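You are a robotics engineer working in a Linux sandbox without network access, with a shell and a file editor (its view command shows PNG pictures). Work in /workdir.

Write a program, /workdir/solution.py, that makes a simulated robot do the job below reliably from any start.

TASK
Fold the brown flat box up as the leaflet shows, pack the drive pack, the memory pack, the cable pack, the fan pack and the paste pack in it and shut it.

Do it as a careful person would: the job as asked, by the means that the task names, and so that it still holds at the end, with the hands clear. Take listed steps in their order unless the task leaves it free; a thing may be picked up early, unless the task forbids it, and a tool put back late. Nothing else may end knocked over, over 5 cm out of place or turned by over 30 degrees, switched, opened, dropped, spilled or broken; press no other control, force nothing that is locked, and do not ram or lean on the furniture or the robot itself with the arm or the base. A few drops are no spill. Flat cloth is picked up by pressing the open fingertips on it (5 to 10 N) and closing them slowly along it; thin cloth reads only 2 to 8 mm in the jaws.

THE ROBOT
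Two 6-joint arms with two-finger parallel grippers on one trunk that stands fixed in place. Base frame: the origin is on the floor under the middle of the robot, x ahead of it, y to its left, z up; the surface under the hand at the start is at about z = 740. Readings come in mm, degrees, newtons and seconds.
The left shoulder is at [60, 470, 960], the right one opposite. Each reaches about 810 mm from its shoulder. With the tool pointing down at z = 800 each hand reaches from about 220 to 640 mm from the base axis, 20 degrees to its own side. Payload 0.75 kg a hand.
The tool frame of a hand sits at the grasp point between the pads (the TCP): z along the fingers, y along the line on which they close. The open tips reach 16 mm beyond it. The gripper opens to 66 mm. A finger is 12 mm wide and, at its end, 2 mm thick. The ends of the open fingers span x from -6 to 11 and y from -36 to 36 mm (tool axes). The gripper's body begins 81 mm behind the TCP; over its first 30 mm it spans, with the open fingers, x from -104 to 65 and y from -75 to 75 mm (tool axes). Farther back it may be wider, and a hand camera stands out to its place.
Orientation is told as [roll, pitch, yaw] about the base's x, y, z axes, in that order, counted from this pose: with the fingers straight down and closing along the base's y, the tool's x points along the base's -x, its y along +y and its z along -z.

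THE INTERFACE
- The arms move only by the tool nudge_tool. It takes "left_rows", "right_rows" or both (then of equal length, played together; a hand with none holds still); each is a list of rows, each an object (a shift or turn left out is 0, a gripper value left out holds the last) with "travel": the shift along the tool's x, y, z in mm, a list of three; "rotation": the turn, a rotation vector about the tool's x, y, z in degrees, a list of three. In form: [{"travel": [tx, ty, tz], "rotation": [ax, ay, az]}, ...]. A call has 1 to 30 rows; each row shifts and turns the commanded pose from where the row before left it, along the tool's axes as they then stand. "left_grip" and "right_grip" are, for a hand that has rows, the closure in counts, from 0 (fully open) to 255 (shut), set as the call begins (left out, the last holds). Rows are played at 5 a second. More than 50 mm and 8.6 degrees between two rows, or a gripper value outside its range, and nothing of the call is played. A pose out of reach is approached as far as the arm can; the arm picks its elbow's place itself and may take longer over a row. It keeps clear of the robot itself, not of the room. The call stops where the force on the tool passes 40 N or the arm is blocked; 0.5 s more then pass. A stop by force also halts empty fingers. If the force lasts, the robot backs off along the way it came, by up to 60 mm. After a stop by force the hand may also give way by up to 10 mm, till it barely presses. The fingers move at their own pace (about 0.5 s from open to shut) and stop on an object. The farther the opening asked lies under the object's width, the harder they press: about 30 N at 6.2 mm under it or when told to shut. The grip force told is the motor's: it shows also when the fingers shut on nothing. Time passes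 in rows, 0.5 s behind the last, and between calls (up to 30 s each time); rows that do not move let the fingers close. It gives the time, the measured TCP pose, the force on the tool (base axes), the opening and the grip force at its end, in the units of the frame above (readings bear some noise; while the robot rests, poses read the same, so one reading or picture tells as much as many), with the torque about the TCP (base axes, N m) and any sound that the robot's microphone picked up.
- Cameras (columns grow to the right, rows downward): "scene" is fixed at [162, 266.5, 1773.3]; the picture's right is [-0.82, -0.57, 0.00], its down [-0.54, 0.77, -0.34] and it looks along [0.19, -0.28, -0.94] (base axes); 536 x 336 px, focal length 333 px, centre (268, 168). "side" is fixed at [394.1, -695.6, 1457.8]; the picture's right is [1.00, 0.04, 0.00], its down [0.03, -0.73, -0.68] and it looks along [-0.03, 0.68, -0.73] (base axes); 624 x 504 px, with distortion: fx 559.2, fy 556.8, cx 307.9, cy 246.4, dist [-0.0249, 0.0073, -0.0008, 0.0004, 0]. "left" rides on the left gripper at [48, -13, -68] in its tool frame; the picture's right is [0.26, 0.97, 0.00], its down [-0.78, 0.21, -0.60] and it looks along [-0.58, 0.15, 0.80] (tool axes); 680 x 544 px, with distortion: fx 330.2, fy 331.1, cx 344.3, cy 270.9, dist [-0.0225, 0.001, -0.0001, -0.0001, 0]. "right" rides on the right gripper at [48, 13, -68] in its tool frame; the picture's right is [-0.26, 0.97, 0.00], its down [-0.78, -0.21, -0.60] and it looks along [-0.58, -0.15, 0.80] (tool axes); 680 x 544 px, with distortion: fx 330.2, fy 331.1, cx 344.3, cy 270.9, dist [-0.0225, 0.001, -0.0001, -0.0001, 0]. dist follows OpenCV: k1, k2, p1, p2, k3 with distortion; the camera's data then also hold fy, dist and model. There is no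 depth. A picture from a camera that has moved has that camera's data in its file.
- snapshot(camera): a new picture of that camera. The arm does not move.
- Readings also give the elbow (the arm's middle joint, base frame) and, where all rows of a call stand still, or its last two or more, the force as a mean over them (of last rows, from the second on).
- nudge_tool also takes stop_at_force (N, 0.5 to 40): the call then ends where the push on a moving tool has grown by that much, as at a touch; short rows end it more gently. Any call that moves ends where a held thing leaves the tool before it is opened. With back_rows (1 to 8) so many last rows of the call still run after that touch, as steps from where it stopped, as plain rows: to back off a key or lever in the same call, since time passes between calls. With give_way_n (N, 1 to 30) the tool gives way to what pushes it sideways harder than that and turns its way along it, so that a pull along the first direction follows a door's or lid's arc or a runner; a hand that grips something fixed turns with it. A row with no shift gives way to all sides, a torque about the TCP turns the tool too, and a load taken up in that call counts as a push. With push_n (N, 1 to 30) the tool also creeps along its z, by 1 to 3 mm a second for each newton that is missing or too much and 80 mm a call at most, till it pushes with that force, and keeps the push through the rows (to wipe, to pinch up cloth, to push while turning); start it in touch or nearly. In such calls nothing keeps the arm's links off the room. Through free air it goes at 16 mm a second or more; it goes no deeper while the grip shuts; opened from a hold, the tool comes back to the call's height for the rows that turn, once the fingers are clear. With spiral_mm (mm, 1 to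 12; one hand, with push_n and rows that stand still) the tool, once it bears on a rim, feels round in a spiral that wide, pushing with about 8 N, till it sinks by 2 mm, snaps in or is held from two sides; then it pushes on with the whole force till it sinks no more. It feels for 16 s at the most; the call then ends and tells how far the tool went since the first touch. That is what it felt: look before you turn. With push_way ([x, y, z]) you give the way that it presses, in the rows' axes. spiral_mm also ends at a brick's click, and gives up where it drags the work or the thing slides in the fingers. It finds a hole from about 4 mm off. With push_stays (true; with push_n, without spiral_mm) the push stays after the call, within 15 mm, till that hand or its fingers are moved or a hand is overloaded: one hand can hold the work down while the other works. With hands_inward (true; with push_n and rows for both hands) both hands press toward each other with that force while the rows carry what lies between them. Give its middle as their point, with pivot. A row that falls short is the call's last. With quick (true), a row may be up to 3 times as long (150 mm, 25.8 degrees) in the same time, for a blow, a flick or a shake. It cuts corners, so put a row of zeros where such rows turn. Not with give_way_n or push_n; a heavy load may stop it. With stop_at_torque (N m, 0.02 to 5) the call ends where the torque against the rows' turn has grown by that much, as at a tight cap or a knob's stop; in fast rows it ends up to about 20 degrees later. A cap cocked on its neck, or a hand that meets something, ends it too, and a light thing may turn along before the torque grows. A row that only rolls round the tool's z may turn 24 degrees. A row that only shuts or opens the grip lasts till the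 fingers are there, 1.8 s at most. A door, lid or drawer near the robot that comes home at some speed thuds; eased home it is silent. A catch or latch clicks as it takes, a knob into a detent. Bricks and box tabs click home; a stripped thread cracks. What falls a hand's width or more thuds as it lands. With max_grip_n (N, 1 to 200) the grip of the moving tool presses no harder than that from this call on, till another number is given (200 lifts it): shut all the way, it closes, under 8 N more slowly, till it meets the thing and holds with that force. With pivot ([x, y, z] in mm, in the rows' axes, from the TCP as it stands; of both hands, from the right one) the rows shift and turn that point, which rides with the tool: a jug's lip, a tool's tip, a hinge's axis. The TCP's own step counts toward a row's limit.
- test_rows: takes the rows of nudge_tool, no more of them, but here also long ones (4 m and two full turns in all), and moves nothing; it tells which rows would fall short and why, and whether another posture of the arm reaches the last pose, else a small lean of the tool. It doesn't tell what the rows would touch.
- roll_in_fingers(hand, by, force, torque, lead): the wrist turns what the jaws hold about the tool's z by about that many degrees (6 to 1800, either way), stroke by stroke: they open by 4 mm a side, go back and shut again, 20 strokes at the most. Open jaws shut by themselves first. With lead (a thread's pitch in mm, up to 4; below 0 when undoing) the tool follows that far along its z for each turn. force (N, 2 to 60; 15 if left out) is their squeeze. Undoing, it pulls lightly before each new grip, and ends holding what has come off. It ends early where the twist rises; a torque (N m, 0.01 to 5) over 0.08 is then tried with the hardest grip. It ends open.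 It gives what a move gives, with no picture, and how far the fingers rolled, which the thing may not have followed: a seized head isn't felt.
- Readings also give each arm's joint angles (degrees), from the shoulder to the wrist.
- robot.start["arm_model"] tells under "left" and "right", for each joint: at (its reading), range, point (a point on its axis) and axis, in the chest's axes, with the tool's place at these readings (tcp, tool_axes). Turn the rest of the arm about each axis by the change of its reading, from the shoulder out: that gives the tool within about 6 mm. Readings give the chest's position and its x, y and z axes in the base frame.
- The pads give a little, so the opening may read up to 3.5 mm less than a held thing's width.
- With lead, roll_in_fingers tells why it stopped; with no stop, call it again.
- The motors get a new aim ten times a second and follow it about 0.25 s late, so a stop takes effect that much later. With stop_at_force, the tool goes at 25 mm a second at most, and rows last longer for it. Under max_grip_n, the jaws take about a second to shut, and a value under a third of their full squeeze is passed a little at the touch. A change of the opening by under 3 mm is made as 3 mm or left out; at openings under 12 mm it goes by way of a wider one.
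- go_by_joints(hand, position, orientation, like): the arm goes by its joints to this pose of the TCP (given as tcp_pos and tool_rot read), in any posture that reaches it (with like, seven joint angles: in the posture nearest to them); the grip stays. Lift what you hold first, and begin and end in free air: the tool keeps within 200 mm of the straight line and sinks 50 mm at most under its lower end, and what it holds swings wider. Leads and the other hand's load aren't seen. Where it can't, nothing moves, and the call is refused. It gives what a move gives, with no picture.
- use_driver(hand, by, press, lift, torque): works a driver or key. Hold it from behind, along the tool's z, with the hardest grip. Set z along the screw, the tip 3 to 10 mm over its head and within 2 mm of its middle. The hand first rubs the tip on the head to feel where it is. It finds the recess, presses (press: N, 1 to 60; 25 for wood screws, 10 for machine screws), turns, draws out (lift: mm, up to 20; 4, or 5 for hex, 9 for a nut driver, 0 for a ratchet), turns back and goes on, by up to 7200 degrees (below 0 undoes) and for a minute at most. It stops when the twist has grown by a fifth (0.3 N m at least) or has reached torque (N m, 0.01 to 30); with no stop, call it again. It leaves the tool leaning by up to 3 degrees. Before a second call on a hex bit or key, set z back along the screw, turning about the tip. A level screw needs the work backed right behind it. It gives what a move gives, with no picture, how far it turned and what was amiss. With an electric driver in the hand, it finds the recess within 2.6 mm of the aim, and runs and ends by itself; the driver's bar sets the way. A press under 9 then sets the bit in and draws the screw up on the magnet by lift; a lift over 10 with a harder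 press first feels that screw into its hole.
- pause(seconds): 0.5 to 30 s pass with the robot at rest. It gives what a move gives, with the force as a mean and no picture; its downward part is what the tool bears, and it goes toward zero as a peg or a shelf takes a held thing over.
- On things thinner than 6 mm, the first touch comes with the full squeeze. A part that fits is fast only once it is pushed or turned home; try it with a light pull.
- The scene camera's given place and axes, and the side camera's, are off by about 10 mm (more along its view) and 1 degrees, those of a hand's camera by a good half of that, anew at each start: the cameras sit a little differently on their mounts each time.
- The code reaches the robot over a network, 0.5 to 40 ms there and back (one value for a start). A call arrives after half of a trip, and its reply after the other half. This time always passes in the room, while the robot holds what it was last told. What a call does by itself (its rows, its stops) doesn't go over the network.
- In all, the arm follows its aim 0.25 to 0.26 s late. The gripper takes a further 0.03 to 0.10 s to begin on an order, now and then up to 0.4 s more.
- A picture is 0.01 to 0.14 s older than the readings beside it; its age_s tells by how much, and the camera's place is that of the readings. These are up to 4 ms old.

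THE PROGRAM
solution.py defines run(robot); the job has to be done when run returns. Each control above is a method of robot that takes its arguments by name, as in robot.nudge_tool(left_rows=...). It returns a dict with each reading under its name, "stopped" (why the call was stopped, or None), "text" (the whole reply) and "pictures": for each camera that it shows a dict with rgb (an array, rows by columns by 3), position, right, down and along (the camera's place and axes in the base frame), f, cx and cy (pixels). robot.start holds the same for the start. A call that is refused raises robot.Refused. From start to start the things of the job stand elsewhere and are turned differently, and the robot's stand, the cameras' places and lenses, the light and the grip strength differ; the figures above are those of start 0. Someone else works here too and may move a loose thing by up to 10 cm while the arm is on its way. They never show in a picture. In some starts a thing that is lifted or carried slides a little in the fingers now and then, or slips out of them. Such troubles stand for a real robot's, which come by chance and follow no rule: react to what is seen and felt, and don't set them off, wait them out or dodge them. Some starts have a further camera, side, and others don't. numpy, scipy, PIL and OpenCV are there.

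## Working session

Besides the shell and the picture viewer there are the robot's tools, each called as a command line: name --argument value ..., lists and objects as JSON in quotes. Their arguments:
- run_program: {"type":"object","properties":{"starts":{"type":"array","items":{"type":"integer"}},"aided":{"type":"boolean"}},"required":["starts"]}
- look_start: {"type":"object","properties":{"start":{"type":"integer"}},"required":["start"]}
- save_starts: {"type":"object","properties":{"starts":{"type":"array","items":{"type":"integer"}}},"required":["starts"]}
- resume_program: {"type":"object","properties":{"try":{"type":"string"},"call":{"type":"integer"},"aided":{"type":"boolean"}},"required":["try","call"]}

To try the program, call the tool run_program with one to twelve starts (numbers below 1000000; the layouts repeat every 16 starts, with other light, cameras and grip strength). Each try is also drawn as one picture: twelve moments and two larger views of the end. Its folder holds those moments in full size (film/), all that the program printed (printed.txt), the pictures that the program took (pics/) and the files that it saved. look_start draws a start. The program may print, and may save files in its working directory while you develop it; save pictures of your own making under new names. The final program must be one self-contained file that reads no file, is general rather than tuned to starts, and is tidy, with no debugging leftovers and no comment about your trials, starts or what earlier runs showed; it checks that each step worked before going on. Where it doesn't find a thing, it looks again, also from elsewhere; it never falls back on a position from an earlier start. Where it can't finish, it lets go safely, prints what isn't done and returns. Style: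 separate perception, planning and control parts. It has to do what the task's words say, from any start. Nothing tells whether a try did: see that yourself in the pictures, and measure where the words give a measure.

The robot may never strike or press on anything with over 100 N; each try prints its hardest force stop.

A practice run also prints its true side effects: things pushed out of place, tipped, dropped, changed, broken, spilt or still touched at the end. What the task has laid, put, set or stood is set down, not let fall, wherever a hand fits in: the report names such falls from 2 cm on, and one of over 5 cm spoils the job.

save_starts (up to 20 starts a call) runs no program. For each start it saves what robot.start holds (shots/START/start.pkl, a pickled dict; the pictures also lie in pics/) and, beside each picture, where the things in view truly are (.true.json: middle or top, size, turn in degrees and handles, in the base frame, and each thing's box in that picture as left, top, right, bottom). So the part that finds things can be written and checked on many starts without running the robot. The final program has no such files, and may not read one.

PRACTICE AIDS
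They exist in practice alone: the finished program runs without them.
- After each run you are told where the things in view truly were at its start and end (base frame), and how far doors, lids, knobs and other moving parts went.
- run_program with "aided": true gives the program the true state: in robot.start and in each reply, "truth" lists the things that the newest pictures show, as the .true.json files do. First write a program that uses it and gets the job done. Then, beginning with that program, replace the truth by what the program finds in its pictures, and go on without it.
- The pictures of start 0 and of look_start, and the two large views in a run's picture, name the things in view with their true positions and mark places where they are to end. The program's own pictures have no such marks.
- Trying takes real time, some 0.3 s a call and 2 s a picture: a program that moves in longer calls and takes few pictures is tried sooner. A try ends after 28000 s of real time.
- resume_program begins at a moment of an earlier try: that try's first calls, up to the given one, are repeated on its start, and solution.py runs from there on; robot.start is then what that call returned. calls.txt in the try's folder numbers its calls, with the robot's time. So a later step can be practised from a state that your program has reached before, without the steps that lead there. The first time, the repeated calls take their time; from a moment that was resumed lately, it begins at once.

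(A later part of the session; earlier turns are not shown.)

run_program --starts '[16,17,18,19,21,22,24,25]' --aided true

```text
start 16: the program ran to its end; ended at 724 s after 465 calls; force stops 0; side effects: none; picture: runs/060_start16/film.png
truly, at the start (base frame, mm): brown flat box middle [399.0, -46.0, 741.0], turned 10.0 degrees; drive pack middle [545.0, 363.0, 748.0], turned 126.0 degrees; brown flat box inside top [399.0, -44.0, 743.0], turned 10.0 degrees; memory pack middle [636.0, 197.0, 748.0], turned 166.0 degrees; cable pack middle [371.0, -332.0, 749.0], turned -174.0 degrees; fan pack middle [598.0, -342.0, 749.0], turned 22.0 degrees; paste pack middle [362.0, 427.0, 749.0], turned -118.0 degrees; brown flat box lid middle [362.0, 172.0, 741.0], turned to 0.0 degrees (shut 90.0, open 0.0); brown flat box lid flap middle [344.0, 274.0, 741.0], turned to 0.0 degrees (shut 90.0, open 0.0); brown flat box right lid wing middle [477.0, 195.0, 741.0], turned to 0.0 degrees (shut 90.0, open 0.0); brown flat box left side middle [273.0, -67.0, 741.0], turned to 0.0 degrees (shut 90.0, open 0.0); brown flat box left lid wing middle [245.0, 156.0, 741.0], turned to 0.0 degrees (shut 90.0, open 0.0); brown flat box back wall middle [380.0, 66.0, 741.0], turned to -0.0 degrees (shut 90.0, open 0.0); brown flat box left front ear middle [292.0, -178.0, 741.0], turned to -0.0 degrees (shut 90.0, open 0.0); brown flat box front wall middle [418.0, -158.0, 741.0], turned to -0.0 degrees (shut 90.0, open 0.0); brown flat box wall top middle [423.0, -187.0, 741.0], turned to -0.0 degrees (shut 90.0, open 0.0)
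truly, at the end (base frame, mm): brown flat box middle [404.0, -71.0, 741.0], turned -9.0 degrees; drive pack middle [545.0, 363.0, 748.0], turned 126.0 degrees; brown flat box inside top [405.0, -69.0, 743.0], turned -9.0 degrees; memory pack middle [636.0, 197.0, 748.0], turned 166.0 degrees; cable pack middle [374.0, -426.0, 749.0], turned -82.0 degrees; fan pack middle [598.0, -342.0, 749.0], turned 22.0 degrees; paste pack middle [362.0, 427.0, 749.0], turned -118.0 degrees; brown flat box lid flap middle [445.0, 185.0, 892.0], turned to 58.0 degrees (shut 90.0, open 0.0); brown flat box lid middle [435.0, 122.0, 822.0], turned to -0.3 degrees (shut 90.0, open 0.0); brown flat box left lid wing middle [339.0, 127.0, 840.0], turned to 92.4 degrees (shut 90.0, open 0.0); brown flat box wall top middle [391.0, -153.0, 795.0], turned to 84.9 degrees (shut 90.0, open 0.0); brown flat box right front ear middle [463.0, -165.0, 768.0], turned to 89.6 degrees (shut 90.0, open 0.0); brown flat box right lid wing middle [526.0, 98.0, 840.0], turned to 100.0 degrees (shut 90.0, open 0.0); brown flat box front wall middle [391.0, -157.0, 768.0], turned to 89.5 degrees (shut 90.0, open 0.0); brown flat box inner wall middle [392.0, -150.0, 769.0], turned to 94.3 degrees (shut 90.0, open 0.0); brown flat box left front ear middle [320.0, -142.0, 769.0], turned to 89.6 degrees (shut 90.0, open 0.0)
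truly, parts that move: brown flat box lid turns from 90 (shut) to 0 (open) degrees: 0 at the start, -3.3 to 10.3 on the way, -0.3 at the end; brown flat box lid flap turns from 90 (shut) to 0 (open) degrees: 0 at the start, -0.2 to 106.2 on the way, 58 at the end; brown flat box right lid wing turns from 90 (shut) to 0 (open) degrees: 0 at the start, 0 to 171.2 on the way, 100 at the end; brown flat box left side turns from 90 (shut) to 0 (open) degrees: 0 at the start, 0 to 158.6 on the way, 89 at the end; brown flat box left lid wing turns from 90 (shut) to 0 (open) degrees: 0 at the start, 0 to 158 on the way, 92.4 at the end; brown flat box back wall turns from 90 (shut) to 0 (open) degrees: -0 at the start, -0 to 36.7 on the way, 36.7 at the end; brown flat box left front ear turns from 90 (shut) to 0 (open) degrees: -0 at the start, -70.7 to 147.4 on the way, 89.6 at the end; brown flat box front wall turns from 90 (shut) to 0 (open) degrees: -0 at the start, -0 to 90.5 on the way, 89.5 at the end

start 17: the program ran to its end; ended at 884 s after 612 calls; force stops 0; side effects: none; picture: runs/060_start17/film.png
truly, at the start (base frame, mm): brown flat box middle [411.0, -69.0, 741.0], turned -12.0 degrees; drive pack middle [428.0, 339.0, 748.0], turned -74.0 degrees; brown flat box inside top [412.0, -67.0, 743.0], turned -12.0 degrees; memory pack middle [293.0, 329.0, 748.0], turned -3.0 degrees; cable pack middle [481.0, -332.0, 749.0], turned -141.0 degrees; fan pack middle [430.0, -488.0, 749.0], turned 110.0 degrees; paste pack middle [575.0, 380.0, 749.0], turned -101.0 degrees; brown flat box left front ear middle [263.0, -153.0, 741.0], turned to -0.0 degrees (shut 90.0, open 0.0); brown flat box front wall middle [388.0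, -180.0, 741.0], turned to -0.0 degrees (shut 90.0, open 0.0); brown flat box wall top middle [381.0, -209.0, 741.0], turned to -0.0 degrees (shut 90.0, open 0.0); brown flat box left side middle [286.0, -42.0, 741.0], turned to 0.0 degrees (shut 90.0, open 0.0); brown flat box inner wall middle [375.0, -238.0, 741.0], turned to -0.0 degrees (shut 90.0, open 0.0); brown flat box left lid wing middle [343.0, 175.0, 741.0], turned to 0.0 degrees (shut 90.0, open 0.0); brown flat box left back ear middle [309.0, 68.0, 741.0], turned to 0.0 degrees (shut 90.0, open 0.0); brown flat box right front ear middle [513.0, -206.0, 741.0], turned to -0.0 degrees (shut 90.0, open 0.0); brown flat box lid middle [457.0, 147.0, 741.0], turned to 0.0 degrees (shut 90.0, open 0.0)
truly, at the end (base frame, mm): brown flat box middle [418.0, -57.0, 741.0], turned 6.0 degrees; drive pack middle [415.0, -59.0, 751.0], turned 7.0 degrees; brown flat box inside top [418.0, -55.0, 743.0], turned 6.0 degrees; memory pack middle [370.0, -63.0, 751.0], turned -174.0 degrees; cable pack middle [472.0, -53.0, 752.0], turned -177.0 degrees; fan pack middle [347.0, -76.0, 768.0], turned 5.0 degrees; paste pack middle [418.0, -56.0, 769.0], turned -174.0 degrees; brown flat box left lid wing middle [321.0, -63.0, 777.0], turned to 87.9 degrees (shut 90.0, open 0.0); brown flat box left side middle [317.0, -67.0, 768.0], turned to 89.1 degrees (shut 90.0, open 0.0); brown flat box lid middle [418.0, -50.0, 797.0], turned to 90.3 degrees (shut 90.0, open 0.0); brown flat box left back ear middle [338.0, 18.0, 768.0], turned to 90.7 degrees (shut 90.0, open 0.0); brown flat box left front ear middle [354.0, -147.0, 768.0], turned to 89.6 degrees (shut 90.0, open 0.0); brown flat box wall top middle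 [426.0, -140.0, 795.0], turned to 80.1 degrees (shut 90.0, open 0.0); brown flat box lid flap middle [426.0, -132.0, 778.0], turned to 89.2 degrees (shut 90.0, open 0.0); brown flat box back wall middle [410.0, 30.0, 768.0], turned to 87.6 degrees (shut 90.0, open 0.0); brown flat box inner wall middle [426.0, -136.0, 770.0], turned to 99.0 degrees (shut 90.0, open 0.0)
truly, parts that move: brown flat box left front ear turns from 90 (shut) to 0 (open) degrees: -0 at the start, -19.1 to 147.4 on the way, 89.6 at the end; brown flat box front wall turns from 90 (shut) to 0 (open) degrees: -0 at the start, -0 to 90.5 on the way, 89.5 at the end; brown flat box wall top turns from 90 (shut) to 0 (open) degrees: -0 at the start, -0.1 to 97.1 on the way, 80.1 at the end; brown flat box left side turns from 90 (shut) to 0 (open) degrees: 0 at the start, 0 to 143.1 on the way, 89.1 at the end; brown flat box inner wall turns from 90 (shut) to 0 (open) degrees: -0 at the start, -0 to 109.6 on the way, 99 at the end; brown flat box left lid wing turns from 90 (shut) to 0 (open) degrees: 0 at the start, -0.1 to 161.8 on the way, 87.9 at the end; brown flat box left back ear turns from 90 (shut) to 0 (open) degrees: 0 at the start, -19 to 163 on the way, 90.7 at the end; brown flat box right front ear turns from 90 (shut) to 0 (open) degrees: -0 at the start, -73.5 to 145 on the way, 89.6 at the end

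start 18: the program ran to its end; ended at 192 s after 97 calls; force stops 0; side effects: none; picture: runs/060_start18/film.png
truly, at the start (base frame, mm): brown flat box middle [412.0, -15.0, 741.0], turned -6.0 degrees; drive pack middle [643.0, 300.0, 748.0], turned -166.0 degrees; brown flat box inside top [413.0, -13.0, 743.0], turned -6.0 degrees; memory pack middle [615.0, 477.0, 748.0], turned -153.0 degrees; cable pack middle [361.0, -408.0, 749.0], turned 10.0 degrees; fan pack middle [404.0, -291.0, 749.0], turned -44.0 degrees; paste pack middle [498.0, 493.0, 749.0], turned -42.0 degrees; brown flat box front wall middle [400.0, -127.0, 741.0], turned to -0.0 degrees (shut 90.0, open 0.0); brown flat box left front ear middle [273.0, -113.0, 741.0], turned to -0.0 degrees (shut 90.0, open 0.0); brown flat box wall top middle [397.0, -157.0, 741.0], turned to -0.0 degrees (shut 90.0, open 0.0); brown flat box left side middle [285.0, -1.0, 741.0], turned to 0.0 degrees (shut 90.0, open 0.0); brown flat box left lid wing middle [319.0, 221.0, 741.0], turned to 0.0 degrees (shut 90.0, open 0.0); brown flat box inner wall middle [394.0, -186.0, 741.0], turned to -0.0 degrees (shut 90.0, open 0.0); brown flat box lid middle [436.0, 205.0, 741.0], turned to 0.0 degrees (shut 90.0, open 0.0); brown flat box left back ear middle [297.0, 111.0, 741.0], turned to 0.0 degrees (shut 90.0, open 0.0); brown flat box back wall middle [424.0, 98.0, 741.0], turned to -0.0 degrees (shut 90.0, open 0.0)
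truly, at the end (base frame, mm): brown flat box middle [403.0, -23.0, 742.0], turned -8.0 degrees; drive pack middle [624.0, 372.0, 748.0], turned -99.0 degrees; brown flat box inside top [403.0, -21.0, 743.0], turned -8.0 degrees; memory pack middle [615.0, 477.0, 748.0], turned -153.0 degrees; cable pack middle [361.0, -408.0, 749.0], turned 10.0 degrees; fan pack middle [477.0, -351.0, 749.0], turned 17.0 degrees; paste pack middle [498.0, 493.0, 749.0], turned -42.0 degrees; brown flat box left back ear middle [292.0, 106.0, 742.0], turned to 0.0 degrees (shut 90.0, open 0.0); brown flat box left front ear middle [261.0, -117.0, 742.0], turned to 0.0 degrees (shut 90.0, open 0.0); brown flat box left lid wing middle [317.0, 216.0, 742.0], turned to 0.0 degrees (shut 90.0, open 0.0); brown flat box inner wall middle [379.0, -194.0, 742.0], turned to -0.0 degrees (shut 90.0, open 0.0); brown flat box wall top middle [383.0, -165.0, 742.0], turned to -0.0 degrees (shut 90.0, open 0.0); brown flat box front wall middle [387.0, -135.0, 742.0], turned to 0.0 degrees (shut 90.0, open 0.0); brown flat box back wall middle [419.0, 89.0, 742.0], turned to 0.0 degrees (shut 90.0, open 0.0); brown flat box left side middle [276.0, -5.0, 742.0], turned to 0.0 degrees (shut 90.0, open 0.0); brown flat box lid middle [433.0, 196.0, 741.0], turned to -0.0 degrees (shut 90.0, open 0.0)
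truly, parts that move: brown flat box front wall turns from 90 (shut) to 0 (open) degrees: -0 at the start, -0 to -0 on the way, 0 at the end; brown flat box left front ear turns from 90 (shut) to 0 (open) degrees: -0 at the start, -0 to -0 on the way, 0 at the end; brown flat box wall top turns from 90 (shut) to 0 (open) degrees: -0 at the start, -0 to -0 on the way, -0 at the end; brown flat box left side turns from 90 (shut) to 0 (open) degrees: 0 at the start, 0 to 0 on the way, 0 at the end; brown flat box left lid wing turns from 90 (shut) to 0 (open) degrees: 0 at the start, 0 to 0 on the way, 0 at the end; brown flat box inner wall turns from 90 (shut) to 0 (open) degrees: -0 at the start, -0 to -0 on the way, -0 at the end; brown flat box lid turns from 90 (shut) to 0 (open) degrees: 0 at the start, 0 to 0 on the way, -0 at the end; brown flat box left back ear turns from 90 (shut) to 0 (open) degrees: 0 at the start, 0 to 0 on the way, 0 at the end

start 19: the program ran to its end; ended at 1036 s after 662 calls; force stops 1, the hardest at 40 N; side effects: none; picture: runs/060_start19/film.png
truly, at the start (base frame, mm): brown flat box middle [399.0, 32.0, 741.0], turned 180.0 degrees; drive pack middle [537.0, 287.0, 748.0], turned -121.0 degrees; brown flat box inside top [399.0, 31.0, 743.0], turned 180.0 degrees; memory pack middle [330.0, 287.0, 748.0], turned -91.0 degrees; cable pack middle [495.0, -413.0, 749.0], turned 92.0 degrees; fan pack middle [388.0, -441.0, 749.0], turned -61.0 degrees; paste pack middle [354.0, 369.0, 749.0], turned -84.0 degrees; brown flat box lid middle [399.0, -189.0, 741.0], turned to 0.0 degrees (shut 90.0, open 0.0); brown flat box inner wall middle [399.0, 205.0, 741.0], turned to -0.0 degrees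 (shut 90.0, open 0.0); brown flat box wall top middle [399.0, 176.0, 741.0], turned to -0.0 degrees (shut 90.0, open 0.0); brown flat box front wall middle [399.0, 146.0, 741.0], turned to -0.0 degrees (shut 90.0, open 0.0); brown flat box back wall middle [399.0, -81.0, 741.0], turned to -0.0 degrees (shut 90.0, open 0.0); brown flat box right lid wing middle [281.0, -192.0, 741.0], turned to 0.0 degrees (shut 90.0, open 0.0); brown flat box lid flap middle [399.0, -292.0, 741.0], turned to 0.0 degrees (shut 90.0, open 0.0); brown flat box right front ear middle [271.0, 145.0, 741.0], turned to -0.0 degrees (shut 90.0, open 0.0); brown flat box left lid wing middle [517.0, -192.0, 741.0], turned to 0.0 degrees (shut 90.0, open 0.0)
truly, at the end (base frame, mm): brown flat box middle [438.0, 54.0, 741.0], turned 160.0 degrees; drive pack middle [431.0, 60.0, 751.0], turned -25.0 degrees; brown flat box inside top [438.0, 53.0, 743.0], turned 160.0 degrees; memory pack middle [384.0, 74.0, 751.0], turned -21.0 degrees; cable pack middle [491.0, 39.0, 752.0], turned -21.0 degrees; fan pack middle [394.0, 76.0, 769.0], turned 71.0 degrees; paste pack middle [441.0, 52.0, 769.0], turned -20.0 degrees; brown flat box right lid wing middle [347.0, 84.0, 770.0], turned to 91.8 degrees (shut 90.0, open 0.0); brown flat box right side middle [343.0, 89.0, 768.0], turned to 89.8 degrees (shut 90.0, open 0.0); brown flat box right back ear middle [343.0, 3.0, 768.0], turned to 93.5 degrees (shut 90.0, open 0.0); brown flat box lid middle [436.0, 48.0, 791.0], turned to 94.1 degrees (shut 90.0, open 0.0); brown flat box right front ear middle [399.0, 158.0, 768.0], turned to 89.6 degrees (shut 90.0, open 0.0); brown flat box back wall middle [409.0, -28.0, 768.0], turned to 88.2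 degrees (shut 90.0, open 0.0); brown flat box wall top middle [467.0, 133.0, 795.0], turned to 83.5 degrees (shut 90.0, open 0.0); brown flat box inner wall middle [466.0, 129.0, 769.0], turned to 95.7 degrees (shut 90.0, open 0.0); brown flat box lid flap middle [464.0, 125.0, 766.0], turned to 85.7 degrees (shut 90.0, open 0.0)
truly, parts that move: brown flat box lid turns from 90 (shut) to 0 (open) degrees: 0 at the start, -2.6 to 94.1 on the way, 94.1 at the end; brown flat box inner wall turns from 90 (shut) to 0 (open) degrees: -0 at the start, -0 to 111.7 on the way, 95.7 at the end; brown flat box wall top turns from 90 (shut) to 0 (open) degrees: -0 at the start, -0 to 97.7 on the way, 83.5 at the end; brown flat box front wall turns from 90 (shut) to 0 (open) degrees: -0 at the start, -0 to 90.5 on the way, 89.5 at the end; brown flat box back wall turns from 90 (shut) to 0 (open) degrees: -0 at the start, -0 to 90.6 on the way, 88.2 at the end; brown flat box right lid wing turns from 90 (shut) to 0 (open) degrees: 0 at the start, 0 to 157.7 on the way, 91.8 at the end; brown flat box lid flap turns from 90 (shut) to 0 (open) degrees: 0 at the start, 0 to 106.2 on the way, 85.7 at the end; brown flat box right front ear turns from 90 (shut) to 0 (open) degrees: -0 at the start, -6.3 to 148.5 on the way, 89.6 at the end

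start 21: the program ran to its end; ended at 1050 s after 676 calls; force stops 0; side effects: none; picture: runs/060_start21/film.png
truly, at the start (base frame, mm): brown flat box middle [406.0, -84.0, 741.0], turned 2.0 degrees; drive pack middle [571.0, 293.0, 748.0], turned -98.0 degrees; brown flat box inside top [406.0, -83.0, 743.0], turned 2.0 degrees; memory pack middle [321.0, 487.0, 748.0], turned -166.0 degrees; cable pack middle [466.0, -355.0, 749.0], turned 71.0 degrees; fan pack middle [361.0, -370.0, 749.0], turned 34.0 degrees; paste pack middle [540.0, 454.0, 749.0], turned -137.0 degrees; brown flat box left side middle [278.0, -89.0, 741.0], turned to 0.0 degrees (shut 90.0, open 0.0); brown flat box lid flap middle [394.0, 240.0, 741.0], turned to 0.0 degrees (shut 90.0, open 0.0); brown flat box left front ear middle [283.0, -202.0, 741.0], turned to -0.0 degrees (shut 90.0, open 0.0); brown flat box front wall middle [411.0, -198.0, 741.0], turned to -0.0 degrees (shut 90.0, open 0.0); brown flat box left back ear middle [274.0, 23.0, 741.0], turned to 0.0 degrees (shut 90.0, open 0.0); brown flat box back wall middle [402.0, 29.0, 741.0], turned to -0.0 degrees (shut 90.0, open 0.0); brown flat box lid middle [398.0, 137.0, 741.0], turned to 0.0 degrees (shut 90.0, open 0.0); brown flat box wall top middle [412.0, -227.0, 741.0], turned to -0.0 degrees (shut 90.0, open 0.0); brown flat box inner wall middle [413.0, -257.0, 741.0], turned to -0.0 degrees (shut 90.0, open 0.0)
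truly, at the end (base frame, mm): brown flat box middle [418.0, -56.0, 741.0], turned 6.0 degrees; drive pack middle [418.0, -59.0, 751.0], turned 4.0 degrees; brown flat box inside top [418.0, -54.0, 743.0], turned 6.0 degrees; memory pack middle [373.0, -61.0, 751.0], turned -178.0 degrees; cable pack middle [473.0, -69.0, 752.0], turned 4.0 degrees; fan pack middle [362.0, -90.0, 768.0], turned -9.0 degrees; paste pack middle [420.0, -57.0, 769.0], turned 6.0 degrees; brown flat box left lid wing middle [323.0, -62.0, 771.0], turned to 94.3 degrees (shut 90.0, open 0.0); brown flat box left side middle [317.0, -66.0, 768.0], turned to 89.8 degrees (shut 90.0, open 0.0); brown flat box lid middle [417.0, -50.0, 791.0], turned to 93.5 degrees (shut 90.0, open 0.0); brown flat box left back ear middle [338.0, 16.0, 768.0], turned to 96.1 degrees (shut 90.0, open 0.0); brown flat box left front ear middle [354.0, -146.0, 768.0], turned to 89.6 degrees (shut 90.0, open 0.0); brown flat box wall top middle [426.0, -139.0, 795.0], turned to 80.0 degrees (shut 90.0, open 0.0); brown flat box back wall middle [409.0, 31.0, 768.0], turned to 88.7 degrees (shut 90.0, open 0.0); brown flat box inner wall middle [426.0, -135.0, 770.0], turned to 99.1 degrees (shut 90.0, open 0.0); brown flat box lid flap middle [425.0, -131.0, 766.0], turned to 86.4 degrees (shut 90.0, open 0.0)
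truly, parts that move: brown flat box left side turns from 90 (shut) to 0 (open) degrees: 0 at the start, 0 to 142.8 on the way, 89.8 at the end; brown flat box lid flap turns from 90 (shut) to 0 (open) degrees: 0 at the start, 0 to 112.5 on the way, 86.4 at the end; brown flat box left front ear turns from 90 (shut) to 0 (open) degrees: -0 at the start, -55.8 to 151.2 on the way, 89.6 at the end; brown flat box front wall turns from 90 (shut) to 0 (open) degrees: -0 at the start, -0 to 90.5 on the way, 89.6 at the end; brown flat box left back ear turns from 90 (shut) to 0 (open) degrees: 0 at the start, -18.4 to 167.1 on the way, 96.1 at the end; brown flat box back wall turns from 90 (shut) to 0 (open) degrees: -0 at the start, -0 to 90.5 on the way, 88.7 at the end; brown flat box lid turns from 90 (shut) to 0 (open) degrees: 0 at the start, -1.7 to 93.5 on the way, 93.5 at the end; brown flat box wall top turns from 90 (shut) to 0 (open) degrees: -0 at the start, -0 to 97.7 on the way, 80 at the end

start 22: the program ran to its end; ended at 934 s after 649 calls; force stops 0; side effects: none; picture: runs/060_start22/film.png
truly, at the start (base frame, mm): brown flat box middle [411.0, -172.0, 741.0], turned -24.0 degrees; drive pack middle [554.0, 373.0, 748.0], turned -143.0 degrees; brown flat box inside top [411.0, -170.0, 743.0], turned -24.0 degrees; memory pack middle [371.0, 205.0, 748.0], turned -64.0 degrees; cable pack middle [493.0, -406.0, 749.0], turned -56.0 degrees; fan pack middle [496.0, -537.0, 749.0], turned -150.0 degrees; paste pack middle [387.0, 316.0, 749.0], turned -53.0 degrees; brown flat box front wall middle [365.0, -275.0, 741.0], turned to -0.0 degrees (shut 90.0, open 0.0); brown flat box wall top middle [353.0, -303.0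, 741.0], turned to -0.0 degrees (shut 90.0, open 0.0); brown flat box inner wall middle [341.0, -330.0, 741.0], turned to -0.0 degrees (shut 90.0, open 0.0); brown flat box right front ear middle [483.0, -326.0, 741.0], turned to -0.0 degrees (shut 90.0, open 0.0); brown flat box left front ear middle [248.0, -223.0, 741.0], turned to -0.0 degrees (shut 90.0, open 0.0); brown flat box right side middle [528.0, -223.0, 741.0], turned to 0.0 degrees (shut 90.0, open 0.0); brown flat box left side middle [293.0, -120.0, 741.0], turned to 0.0 degrees (shut 90.0, open 0.0); brown flat box back wall middle [456.0, -68.0, 741.0], turned to -0.0 degrees (shut 90.0, open 0.0); brown flat box left back ear middle [339.0, -17.0, 741.0], turned to 0.0 degrees (shut 90.0, open 0.0)
truly, at the end (base frame, mm): brown flat box middle [422.0, -75.0, 741.0], turned 4.0 degrees; drive pack middle [420.0, -89.0, 751.0], turned -180.0 degrees; brown flat box inside top [422.0, -73.0, 743.0], turned 4.0 degrees; memory pack middle [365.0, -77.0, 751.0], turned 4.0 degrees; cable pack middle [477.0, -82.0, 752.0], turned -178.0 degrees; fan pack middle [369.0, -95.0, 768.0], turned 90.0 degrees; paste pack middle [426.0, -62.0, 769.0], turned -4.0 degrees; brown flat box left lid wing middle [327.0, -77.0, 771.0], turned to 95.5 degrees (shut 90.0, open 0.0); brown flat box left side middle [321.0, -81.0, 768.0], turned to 89.9 degrees (shut 90.0, open 0.0); brown flat box lid middle [421.0, -69.0, 791.0], turned to 93.7 degrees (shut 90.0, open 0.0); brown flat box left back ear middle [345.0, 0.0, 768.0], turned to 97.1 degrees (shut 90.0, open 0.0); brown flat box left front ear middle [355.0, -163.0, 768.0], turned to 89.6 degrees (shut 90.0, open 0.0); brown flat box wall top middle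 [427.0, -159.0, 795.0], turned to 80.9 degrees (shut 90.0, open 0.0); brown flat box back wall middle [417.0, 12.0, 768.0], turned to 88.6 degrees (shut 90.0, open 0.0); brown flat box inner wall middle [427.0, -155.0, 770.0], turned to 98.3 degrees (shut 90.0, open 0.0); brown flat box lid flap middle [427.0, -151.0, 766.0], turned to 86.2 degrees (shut 90.0, open 0.0)
truly, parts that move: brown flat box front wall turns from 90 (shut) to 0 (open) degrees: -0 at the start, -0 to 90.5 on the way, 89.5 at the end; brown flat box wall top turns from 90 (shut) to 0 (open) degrees: -0 at the start, -0 to 97.1 on the way, 80.9 at the end; brown flat box inner wall turns from 90 (shut) to 0 (open) degrees: -0 at the start, -0 to 111.1 on the way, 98.3 at the end; brown flat box right front ear turns from 90 (shut) to 0 (open) degrees: -0 at the start, -40 to 145.5 on the way, 89.6 at the end; brown flat box left front ear turns from 90 (shut) to 0 (open) degrees: -0 at the start, -60.8 to 144.7 on the way, 89.6 at the end; brown flat box right side turns from 90 (shut) to 0 (open) degrees: 0 at the start, 0 to 150 on the way, 89.7 at the end; brown flat box left side turns from 90 (shut) to 0 (open) degrees: 0 at the start, 0 to 155.7 on the way, 89.9 at the end; brown flat box back wall turns from 90 (shut) to 0 (open) degrees: -0 at the start, -0 to 90.6 on the way, 88.6 at the end

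start 24: the program ran to its end; ended at 911 s after 624 calls; force stops 0; side effects: none; picture: runs/060_start24/film.png
truly, at the start (base frame, mm): brown flat box middle [443.0, -132.0, 741.0], turned 32.0 degrees; drive pack middle [522.0, 290.0, 748.0], turned 39.0 degrees; brown flat box inside top [442.0, -131.0, 743.0], turned 32.0 degrees; memory pack middle [402.0, 283.0, 748.0], turned 128.0 degrees; cable pack middle [556.0, -413.0, 749.0], turned -145.0 degrees; fan pack middle [308.0, -421.0, 749.0], turned -56.0 degrees; paste pack middle [374.0, 406.0, 749.0], turned -126.0 degrees; brown flat box left side middle [335.0, -201.0, 741.0], turned to 0.0 degrees (shut 90.0, open 0.0); brown flat box left front ear middle [395.0, -296.0, 741.0], turned to -0.0 degrees (shut 90.0, open 0.0); brown flat box left back ear middle [275.0, -105.0, 741.0], turned to 0.0 degrees (shut 90.0, open 0.0); brown flat box front wall middle [504.0, -228.0, 741.0], turned to -0.0 degrees (shut 90.0, open 0.0); brown flat box wall top middle [520.0, -253.0, 741.0], turned to -0.0 degrees (shut 90.0, open 0.0); brown flat box back wall middle [383.0, -36.0, 741.0], turned to -0.0 degrees (shut 90.0, open 0.0); brown flat box inner wall middle [535.0, -278.0, 741.0], turned to -0.0 degrees (shut 90.0, open 0.0); brown flat box lid middle [325.0, 55.0, 741.0], turned to -0.0 degrees (shut 90.0, open 0.0); brown flat box lid flap middle [270.0, 143.0, 741.0], turned to 0.0 degrees (shut 90.0, open 0.0)
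truly, at the end (base frame, mm): brown flat box middle [419.0, -48.0, 741.0], turned 6.0 degrees; drive pack middle [419.0, -46.0, 751.0], turned 5.0 degrees; brown flat box inside top [419.0, -46.0, 743.0], turned 6.0 degrees; memory pack middle [375.0, -50.0, 751.0], turned -175.0 degrees; cable pack middle [474.0, -52.0, 752.0], turned -175.0 degrees; fan pack middle [368.0, -62.0, 768.0], turned -87.0 degrees; paste pack middle [421.0, -49.0, 769.0], turned 6.0 degrees; brown flat box left lid wing middle [324.0, -54.0, 771.0], turned to 96.6 degrees (shut 90.0, open 0.0); brown flat box left side middle [318.0, -59.0, 768.0], turned to 89.9 degrees (shut 90.0, open 0.0); brown flat box lid middle [418.0, -42.0, 791.0], turned to 93.8 degrees (shut 90.0, open 0.0); brown flat box left back ear middle [339.0, 24.0, 768.0], turned to 96.6 degrees (shut 90.0, open 0.0); brown flat box left front ear middle [356.0, -139.0, 768.0], turned to 89.6 degrees (shut 90.0, open 0.0); brown flat box wall top middle [428.0, -131.0, 795.0], turned to 80.2 degrees (shut 90.0, open 0.0); brown flat box inner wall middle [427.0, -127.0, 770.0], turned to 98.9 degrees (shut 90.0, open 0.0); brown flat box lid flap middle [427.0, -123.0, 766.0], turned to 86.2 degrees (shut 90.0, open 0.0); brown flat box back wall middle [410.0, 39.0, 768.0], turned to 88.5 degrees (shut 90.0, open 0.0)
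truly, parts that move: brown flat box left side turns from 90 (shut) to 0 (open) degrees: 0 at the start, 0 to 155.7 on the way, 89.9 at the end; brown flat box left front ear turns from 90 (shut) to 0 (open) degrees: -0 at the start, -61.3 to 152 on the way, 89.6 at the end; brown flat box left back ear turns from 90 (shut) to 0 (open) degrees: 0 at the start, -61.2 to 168.6 on the way, 96.6 at the end; brown flat box front wall turns from 90 (shut) to 0 (open) degrees: -0 at the start, -0 to 90.6 on the way, 89.6 at the end; brown flat box wall top turns from 90 (shut) to 0 (open) degrees: -0 at the start, -0 to 97.1 on the way, 80.2 at the end; brown flat box back wall turns from 90 (shut) to 0 (open) degrees: -0 at the start, -0.1 to 90.6 on the way, 88.5 at the end; brown flat box inner wall turns from 90 (shut) to 0 (open) degrees: -0 at the start, -0 to 109.8 on the way, 98.9 at the end; brown flat box lid turns from 90 (shut) to 0 (open) degrees: -0 at the start, -2.2 to 93.8 on the way, 93.8 at the end

start 25: the program ran to its end; ended at 946 s after 665 calls; force stops 0; side effects: none; picture: runs/060_start25/film.png
truly, at the start (base frame, mm): brown flat box middle [352.0, -67.0, 741.0], turned -30.0 degrees; drive pack middle [336.0, 301.0, 748.0], turned 61.0 degrees; brown flat box inside top [353.0, -65.0, 743.0], turned -30.0 degrees; memory pack middle [304.0, 440.0, 748.0], turned -161.0 degrees; cable pack middle [449.0, -309.0, 749.0], turned -64.0 degrees; fan pack middle [292.0, -436.0, 749.0], turned -108.0 degrees; paste pack middle [483.0, 374.0, 749.0], turned 91.0 degrees; brown flat box right front ear middle [407.0, -228.0, 741.0], turned to -0.0 degrees (shut 90.0, open 0.0); brown flat box front wall middle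 [295.0, -165.0, 741.0], turned to -0.0 degrees (shut 90.0, open 0.0); brown flat box right side middle [463.0, -130.0, 741.0], turned to 0.0 degrees (shut 90.0, open 0.0); brown flat box wall top middle [281.0, -191.0, 741.0], turned to -0.0 degrees (shut 90.0, open 0.0); brown flat box left lid wing middle [361.0, 187.0, 741.0], turned to 0.0 degrees (shut 90.0, open 0.0); brown flat box inner wall middle [266.0, -216.0, 741.0], turned to -0.0 degrees (shut 90.0, open 0.0); brown flat box lid middle [462.0, 125.0, 741.0], turned to 0.0 degrees (shut 90.0, open 0.0); brown flat box left back ear middle [296.0, 95.0, 741.0], turned to 0.0 degrees (shut 90.0, open 0.0); brown flat box back wall middle [408.0, 32.0, 741.0], turned to -0.0 degrees (shut 90.0, open 0.0)
truly, at the end (base frame, mm): brown flat box middle [415.0, -59.0, 741.0], turned 7.0 degrees; drive pack middle [411.0, -51.0, 751.0], turned 8.0 degrees; brown flat box inside top [414.0, -57.0, 743.0], turned 7.0 degrees; memory pack middle [358.0, -63.0, 751.0], turned -172.0 degrees; cable pack middle [469.0, -59.0, 752.0], turned -174.0 degrees; fan pack middle [367.0, -68.0, 769.0], turned -168.0 degrees; paste pack middle [417.0, -62.0, 769.0], turned 9.0 degrees; brown flat box left lid wing middle [320.0, -66.0, 771.0], turned to 97.2 degrees (shut 90.0, open 0.0); brown flat box left side middle [314.0, -71.0, 768.0], turned to 89.8 degrees (shut 90.0, open 0.0); brown flat box lid middle [414.0, -52.0, 791.0], turned to 94.1 degrees (shut 90.0, open 0.0); brown flat box left back ear middle [333.0, 13.0, 768.0], turned to 93.9 degrees (shut 90.0, open 0.0); brown flat box left front ear middle [353.0, -150.0, 768.0], turned to 89.6 degrees (shut 90.0, open 0.0); brown flat box wall top middle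 [425.0, -142.0, 795.0], turned to 83.1 degrees (shut 90.0, open 0.0); brown flat box back wall middle [404.0, 28.0, 768.0], turned to 88.2 degrees (shut 90.0, open 0.0); brown flat box inner wall middle [425.0, -138.0, 769.0], turned to 96.1 degrees (shut 90.0, open 0.0); brown flat box lid flap middle [424.0, -133.0, 766.0], turned to 85.8 degrees (shut 90.0, open 0.0)
truly, parts that move: brown flat box right front ear turns from 90 (shut) to 0 (open) degrees: -0 at the start, -73.2 to 143.1 on the way, 89.6 at the end; brown flat box front wall turns from 90 (shut) to 0 (open) degrees: -0 at the start, -0 to 90.5 on the way, 89.5 at the end; brown flat box right side turns from 90 (shut) to 0 (open) degrees: 0 at the start, 0 to 159.4 on the way, 88.8 at the end; brown flat box wall top turns from 90 (shut) to 0 (open) degrees: -0 at the start, -0 to 97.6 on the way, 83.1 at the end; brown flat box left lid wing turns from 90 (shut) to 0 (open) degrees: 0 at the start, 0 to 166 on the way, 97.2 at the end; brown flat box inner wall turns from 90 (shut) to 0 (open) degrees: -0 at the start, -0 to 111.8 on the way, 96.1 at the end; brown flat box lid turns from 90 (shut) to 0 (open) degrees: 0 at the start, -2.1 to 94.1 on the way, 94.1 at the end; brown flat box left back ear turns from 90 (shut) to 0 (open) degrees: 0 at the start, -68.2 to 165.3 on the way, 93.9 at the end
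```

```bash
cd /workdir; for s in 16 18; do echo "== $s"; grep -E '>>|FAILED|GIVEN|DONE|find|slide|carry|pick |Error|leaflet' runs/060_start$s/log.txt | cut -c1-150; done
```

```text
== 16
find drive 0.5 [534. 365. 130.]
find memory 0.6 [627. 200. 170.]
find cable 0.7 [ 369. -328.   10.]
find fan 0.7 [ 591. -337.   20.]
find paste 0.7 [351. 425.  60.]
leaflet [ 668. -100.    2.] bare 12461
>> move for bending the sides [394.5 -44.4  10.7] -> [436. -45.  21.] -22.9
pick cable right lean 0 40.0
slide right [394.5 -44.4  10.7] -> [436. -45.  21.] 20.0
>> bending the sides worth 12.4
FAILED: the right hand's fingers closed to 0.0 mm
>> bending the sides worth 12.5
>> raising side+ worth 12.6
>> raising side- worth 16.1
>> move for folding front ear+ [434.5 -37.9  18.6] -> [418. -45.   7.] 5.4
carry right side- [434.5 -37.9  18.6] -> [418. -45.   7.] 20.0 3.3
>> folding front ear+ worth 28.6
>> folding front ear- worth 31.1
>> folding back ear+ worth 28.0
>> folding back ear- worth 15.7
>> rolling the front wall worth 37.2
>> bending flap worth 38.6
>> bending wing+ worth 36.6
>> raising wing+ worth 17.0
>> bending wing- worth 32.4
>> move for raising wing- [411.6 -51.5   6.1] -> [400. -70.  -7.] None
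carry right side- [411.6 -51.5   6.1] -> [400. -70.  -7.] 20.0 0.0
>> raising wing- worth 16.2
>> raising the lid worth 39.6
FAILED: the drive pack isn't where it was
find drive 0.4 [534. 368. 130.]
find drive 0.4 [534. 365. 130.]
find drive 0.2 [534. 365. 130.]
GIVEN UP finding the drive pack
== 18
find drive 0.6 [639. 302.  10.]
find memory 0.6 [612. 479.  30.]
find cable 0.8 [ 357. -406.   10.]
find fan 0.7 [ 396. -286.   50.]
find paste 0.7 [495. 497. 140.]
leaflet [620. -76.   0.] bare 10803
>> move for bending the sides [408.7 -11.6  -6.3] -> [400. -20. -21.] -13.0
pick drive left lean -20 31.2
pick fan right lean 0 40.0
slide right [408.7 -11.6  -6.3] -> [400. -20. -21.] 20.0
>> move for bending the sides [399.1 -20.9  -7.8] -> [400. -20. -21.] -17.8
slide right [399.1 -20.9  -7.8] -> [400. -20. -21.] 20.0
>> move for bending the sides [399.  -21.4  -7.9] -> [400. -20. -21.] -17.4
slide right [399.  -21.4  -7.9] -> [400. -20. -21.] 20.0
GIVEN UP moving for bending the sides
```

```bash
cd /workdir; for s in 17 19 21 22 24 25; do echo "== $s"; grep -E '>>|FAILED|GIVEN|DONE|Error|!!' runs/060_start$s/log.txt | grep -v 'left the tool' | sed -E 's/>> //; s/ worth / /; s/\[[^]]*\] -> //; s/folding |bending |raising //; s/  +/ /g; s/ !! [0-9]+ //' | cut -c1-110 | tr '\n' ';' | cut -c1-1100; echo; done
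```

```text
== 17
the sides 6.5;side+ 14.8;side- 15.6;move for front ear+ [418. -45. 7.] None;front ear+ 25.7;front ear- 34.8;back ear+ 19.0;back ear- 25.5;rolling the front wall 37.2;['heard: click, click'];flap 39.4;wing+ 35.6;wing+ 14.0;wing- 34.8;move for wing- [436. -70. 0.] -2.8;wing- 14.1;the lid 39.5;move for memory [400. 5. 7.] 9.4;move for cable [400. -20. 0.] None;move for shutting the lid [418. -45. 7.] None;shutting the lid 24.8;DONE 883.5 612 156;

== 19
move for the sides [418. 45. 194.] None;FAILED: the fingers closed to 0.8 mm at the memory pack;move for the sides [418. 45. 194.] None;move for the sides [418. 45. 194.] -6.0;the sides -7.1;move for side- [400. 45. 180.] 1.6;side- 10.6;move for side+ [418. 45. 187.] None;side+ 13.0;['stopped in row 2 (right hand): the force on the tool passed its limit at 40 N (the readings are from after t;FAILED: the arms were stopped (stopped in row 2 (right hand): the force on the tool passed its limit at 40 N (;front ear+ 19.0;move for front ear- [418. 45. 173.] None;front ear- 28.7;move for back ear+ [418. 45. 180.] 11.6;back ear+ 19.5;back ear- 16.7;rolling the front wall 27.2;['heard: click, click'];flap 39.3;wing+ 34.4;wing+ 10.0;wing- 31.6;move for wing- [418. 45. 173.] 4.0;wing- 17.0;the lid 39.3;move for cable [400. -5. 173.] None;move for shutting the lid [436. 45. 159.] None;shutting the lid 19.8;DONE 1035.8 662 166;

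== 21
move for the sides [418. -45. -14.] None;FAILED: the fingers closed to 0.0 mm at the drive pack;move for the sides [418. -45. -14.] None;move for the sides [418. -45. -14.] -6.8;the sides -6.5;FAILED: the left hand's fingers closed to 0.0 mm;the sides -5.8;move for side+ [400. -45. 0.] 4.3;side+ 11.2;move for side- [436. -45. 0.] None;side- 16.5;move for front ear+ [418. -45. 7.] None;front ear+ 28.7;front ear- 34.8;back ear+ 22.1;back ear- 25.8;rolling the front wall 37.2;['heard: click, click'];flap 38.5;wing+ 36.3;wing+ 15.0;wing- 34.7;move for wing- [418. -70. -7.] None;wing- 16.0;the lid 38.3;move for drive [400. 5. 7.] 11.8;move for cable [400. -20. 0.] None;move for shutting the lid [418. -45. 7.] None;shutting the lid 24.6;DONE 1049.7 676 170;

== 22
move for the sides [400. -95. -21.] None;the sides 12.7;side+ 15.6;side- 14.5;move for front ear+ [418. -45. 7.] None;front ear+ 29.2;front ear- 34.8;back ear+ 27.9;back ear- 25.4;rolling the front wall 37.2;['heard: click, click'];flap 38.5;wing+ 33.8;wing+ 17.0;wing- 32.8;move for wing- [418. -70. 0.] None;wing- 13.5;the lid 37.2;FAILED: the drive pack isn't where it was;FAILED: the drive pack isn't where it was;FAILED: the fingers closed to 0.0 mm at the memory pack;shutting the lid 21.3;DONE 934.3 649 164;

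== 24
the sides 12.4;move for side+ [436. -45. 21.] 2.8;side+ 13.3;side- 16.5;move for front ear+ [418. -45. 7.] None;front ear+ 24.4;front ear- 35.1;back ear+ 23.1;back ear- 20.8;rolling the front wall 37.2;['heard: click, click'];flap 39.3;wing+ 38.0;wing+ 15.3;wing- 32.6;move for wing- [418. -95. 0.] None;wing- 14.8;the lid 39.0;move for drive [400. 5. 7.] 4.0;move for cable [400. -20. 0.] None;move for shutting the lid [418. -45. 7.] None;shutting the lid 26.8;DONE 911.0 624 151;

== 25
move for the sides [400. -45. -28.] 3.9;the sides 20.1;side+ 15.6;side- 16.5;move for front ear+ [418. -45. 7.] None;front ear+ 25.0;front ear- 35.0;back ear+ 24.1;back ear- 20.0;rolling the front wall 37.2;['heard: click, click'];flap 38.4;wing+ 37.1;wing+ 13.8;wing- 30.6;move for wing- [418. -70. 0.] None;wing- 14.6;the lid 39.5;FAILED: the drive pack isn't where it was;move for drive [400. 5. 7.] None;move for cable [400. -20. 0.] None;FAILED: the fingers closed to 0.0 mm at the fan pack;move for shutting the lid [418. -45. 7.] None;shutting the lid 26.7;DONE 946.0 665 166;
```

```bash
cd /workdir; for s in 16 19 21 22 25; do echo "== $s"; grep -B4 -A3 -E 'FAILED.*pack' runs/060_start$s/log.txt | grep -E 'see|pick|grip|FAILED|find|inhand' | cut -c1-130; done
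```

```text
== 16
[440] t=695 SURVEY true [404. -71.  -9.] was [-1.5  2.1  1.5] fit [-2.   2.4  1. ] wing-=92 flap=58 side-=89 ridge=85 front ear-=9
see drive 0.4 [537.2 369.  126.5] true [545.0, 363.0, 748.0] 126.0 tilt 0
FAILED: the drive pack isn't where it was
[453] t=711 SURVEY true [404. -71.  -9.] was [-2.   2.4  1. ] fit [-2.6  2.5  1. ] wing-=92 flap=58 front ear-=90 back ear-=100 ri
== 19
see drive 0.9 [543.5 350.3  75.6] true [547.0, 348.0, 748.0] -104.0 tilt 0
see memory 0.8 [324.  288.5  89.5] true [330.0, 287.0, 748.0] -91.0 tilt 0
pick memory left lean 0 40.0
   gripped 0.8 0.0 inhand [-90.  28.  12.] tilt 0
FAILED: the fingers closed to 0.8 mm at the memory pack
[59] t=102 SURVEY true [399.  32. 180.] was [-2.5  1.9  0.1] fit [-2.1  2.4  0.1]  | unseen []
== 21
see drive 0.9 [572.  292.1  81.5] true [571.0, 293.0, 748.0] -98.0 tilt 0
pick drive left lean 0 40.0
   gripped 0.0 12.7 inhand [59.  3.  8.] tilt 0
FAILED: the fingers closed to 0.0 mm at the drive pack
[39] t=82 SURVEY true [406. -84.   2.] was [ 0.8 -1.7 -0. ] fit [ 0.4 -1.4  0. ]  | unseen []
== 22
[435] t=652 SURVEY true [423. -65.  -1.] was [-5.7  0.   0.3] fit [-2.8 -3.6 -0.2] wing-=96 flap=58 side-=89 front ear-=90 back ea
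see drive 0.4 [554.7 367.5  36.5] true [554.0, 373.0, 748.0] -143.0 tilt 0
FAILED: the drive pack isn't where it was
[448] t=667 SURVEY true [423. -65.  -1.] was [-2.8 -3.6 -0.2] fit [-2.9 -3.8  0.1] wing-=96 flap=58 front ear-=90 back ear-=98 rid
find drive 0.5 [552. 365.  40.]
see drive 0.4 [554.7 367.2  36.5] true [554.0, 373.0, 748.0] -143.0 tilt 0
FAILED: the drive pack isn't where it was
[465] t=687 SURVEY true [423. -65.  -1.] was [-2.9 -3.8  0.1] fit [-2.9 -3.8  0. ] wing-=96 flap=58 front ear-=90 back ear-=98 rid
see memory 0.9 [319.6 374.1  70.4] true [320.0, 376.0, 748.0] -110.0 tilt 0
pick memory left lean 10 24.6
   gripped 0.0 24.4 inhand [-17. -53.   8.] tilt 0
FAILED: the fingers closed to 0.0 mm at the memory pack
[509] t=740 SURVEY true [423. -65.  -1.] was [-3.9 -2.1  0. ] fit [-2.3 -4.1  0.1] wing-=96 flap=58 front ear-=90 back ear-=98 rid
== 25
[436] t=649 SURVEY true [411. -72.  -2.] was [6.1 1.9 0.6] fit [ 4.5 -0.6  0.5] flap=58 wing-=97 side-=89 ridge=84 back ear-=96 in
see drive 0.3 [414.9 448.4  87.3] true [416.0, 451.0, 748.0] 87.0 tilt 0
FAILED: the drive pack isn't where it was
[447] t=661 SURVEY true [ 426. -148.   27.] was [-10.5  75.4 -28.5] fit [ 4.3 -0.1 -0. ] flap=60 wing-=97 wing+=101 side-=89 back 
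see fan 0.9 [ 295.2 -435.   -18.5] true [292.0, -436.0, 749.0] -108.0 tilt 0
pick fan right lean 0 40.0
   gripped 0.0 25.7 inhand [ 13. -76.  10.] tilt 0
FAILED: the fingers closed to 0.0 mm at the fan pack
[558] t=808 SURVEY true [401. -21.   2.] was [-1.5 -6.7 -1.3] fit [ 5.  -1.2  0.3] wing-=97 flap=59 back ear-=96 ridge=84 back=34 
```

```bash
cd /workdir; for s in 17 21 22 24 25 19; do echo "== $s"; grep -E '^packed|^pick|slide|SURVEY' runs/060_start$s/log.txt | grep -A3 -E '^packed|^slide' | sed -E 's/ was .*//; s/  +/ /g' | grep -v '^--' | cut -c1-100 | head -24; done | head -90
```

```text
== 17
packed drive [ 0. -2.5 -178.5] true [439.0, -76.0, 751.0] 0.0 tilt 0
[450] t=666 SURVEY true [400. 1. 6.]
pick memory left lean 0 37.8
packed memory [-62.5 -1. 1. ] true [337.0, -7.0, 751.0] -173.0 tilt 0
[487] t=712 SURVEY true [402. -27. 0.]
pick cable right lean 10 29.2
packed cable [59. 0. -0.5] true [461.0, -29.0, 752.0] 178.0 tilt 0
pick fan right lean 0 40.0
packed fan [-53.1 -1. -91.5] true [352.0, -42.0, 768.0] 0.0 tilt 0
pick paste left lean -20 35.6
packed paste [ 0.5 -0.9 1. ] true [408.0, -28.0, 769.0] -179.0 tilt 0
[551] t=803 SURVEY true [407. -28. 1.]
[569] t=827 SURVEY true [419. -49. 6.]
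[612] t=884 SURVEY true [418. -57. 6.]
== 21
slide right [406.4 -85.4 2. ] -> [418. -45. -14.] 20.0
[50] t=122 SURVEY true [414. -45. 0.]
slide right [414.7 -46.3 -0.2] -> [418. -45. -14.] 20.0
[61] t=164 SURVEY true [415. -44. 0.]
[88] t=204 SURVEY true [413. -46. -1.]
[119] t=250 SURVEY true [416. -44. 1.]
slide right [417.6 -44.7 0.7] -> [400. -45. 0.] 20.0
[130] t=264 SURVEY true [402. -44. 0.]
[151] t=298 SURVEY true [403. -45. 0.]
[166] t=330 SURVEY true [435. -47. 0.]
packed drive [ 0. -1.5 -179. ] true [399.0, 0.0, 751.0] 7.0 tilt 0
pick memory left lean 0 37.8
packed memory [-61.5 1. 1. ] true [336.0, -1.0, 751.0] -173.0 tilt 0
[549] t=883 SURVEY true [396. -17. 1.]
pick cable right lean 10 27.2
packed cable [60. -2.5 -0.5] true [457.0, -35.0, 752.0] 0.0 tilt 0
pick fan right lean 0 40.0
packed fan [-54.1 2.5 -88.5] true [348.0, -42.0, 768.0] 4.0 tilt 0
pick paste left lean 20 37.0
packed paste [ 1. -1. -179.] true [404.0, -19.0, 769.0] 3.0 tilt 0
[616] t=969 SURVEY true [403. -18. 2.]
[633] t=992 SURVEY true [417. -48. 7.]
[676] t=1050 SURVEY true [418. -56. 6.]
== 22
slide right [ 408.5 -175.4 -24.3] -> [400. -95. -21.] 20.0
[86] t=122 SURVEY true [403. -89. -23.]
[119] t=174 SURVEY true [401. -88. -24.]
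[139] t=208 SURVEY true [403. -89. -24.]
packed drive [ 0. 0. -0.] true [425.0, -64.0, 751.0] -180.0 tilt 0
pick memory left lean 10 24.6
[509] t=740 SURVEY true [423. -65. -1.]
pick memory left lean 10 22.9
packed memory [ -65.5 3.5 -179. ] true [358.0, -61.0, 751.0] 0.0 tilt 0
pick cable right lean 10 35.3
packed cable [61.5 1. -0.5] true [476.0, -75.0, 752.0] -180.0 tilt 0
pick fan right lean 0 40.0
packed fan [-52.1 1.5 -88.5] true [370.0, -83.0, 768.0] 92.0 tilt 1
pick paste left lean 30 28.8
packed paste [ 2. -1.6 -179. ] true [424.0, -69.0, 769.0] 2.0 tilt 0
[604] t=873 SURVEY true [421. -67. 1.]
[649] t=934 SURVEY true [422. -75. 4.]
== 24
slide right [ 445.2 -131.2 31.7] -> [436. -45. 21.] 18.9
[103] t=158 SURVEY true [440. -51. 29.]
[125] t=195 SURVEY true [440. -50. 29.]
[144] t=232 SURVEY true [441. -51. 29.]
packed drive [ 1.1 -0.5 1. ] true [401.0, 2.0, 751.0] 8.0 tilt 0
pick memory left lean 0 37.8
packed memory [ -60.5 1.5 -179. ] true [340.0, -8.0, 751.0] -172.0 tilt 0
[504] t=752 SURVEY true [403. -22. 0.]
pick cable right lean 10 28.1
packed cable [58. 0. -0.5] true [461.0, -32.0, 752.0] -180.0 tilt 0
pick fan right lean 0 40.0
packed fan [-51.6 -2.5 -88.5] true [350.0, -35.0, 768.0] -90.0 tilt 0
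pick paste left lean 20 37.0
packed paste [ -0. -1. 179.5] true [407.0, -25.0, 769.0] 1.0 tilt 0
[565] t=834 SURVEY true [406. -23. 1.]
[581] t=854 SURVEY true [419. -43. 7.]
[624] t=911 SURVEY true [419. -48. 6.]
== 25
slide right [358.3 -66. -29.8] -> [400. -45. -28.] 20.0
[68] t=98 SURVEY true [394. -49. -28.]
[102] t=149 SURVEY true [394. -51. -27.]
[123] t=186 SURVEY true [395. -53. -28.]
packed drive [1.1 2. 1. ] true [397.0, 6.0, 751.0] 8.0 tilt 0
pick memory left lean 0 37.8
packed memory [-62.5 1.5 1. ] true [333.0, -2.0, 751.0] -173.0 tilt 0
[523] t=761 SURVEY true [395. -19. 1.]
pick cable right lean 10 27.7
packed cable [59. 1.5 -0.5] true [455.0, -27.0, 752.0] -180.0 tilt 0
pick fan right lean 0 40.0
[558] t=808 SURVEY true [401. -21. 2.]
pick fan right lean 10 38.5
packed fan [-54.1 -2.5 -88.5] true [350.0, -31.0, 769.0] -176.0 tilt 1
```

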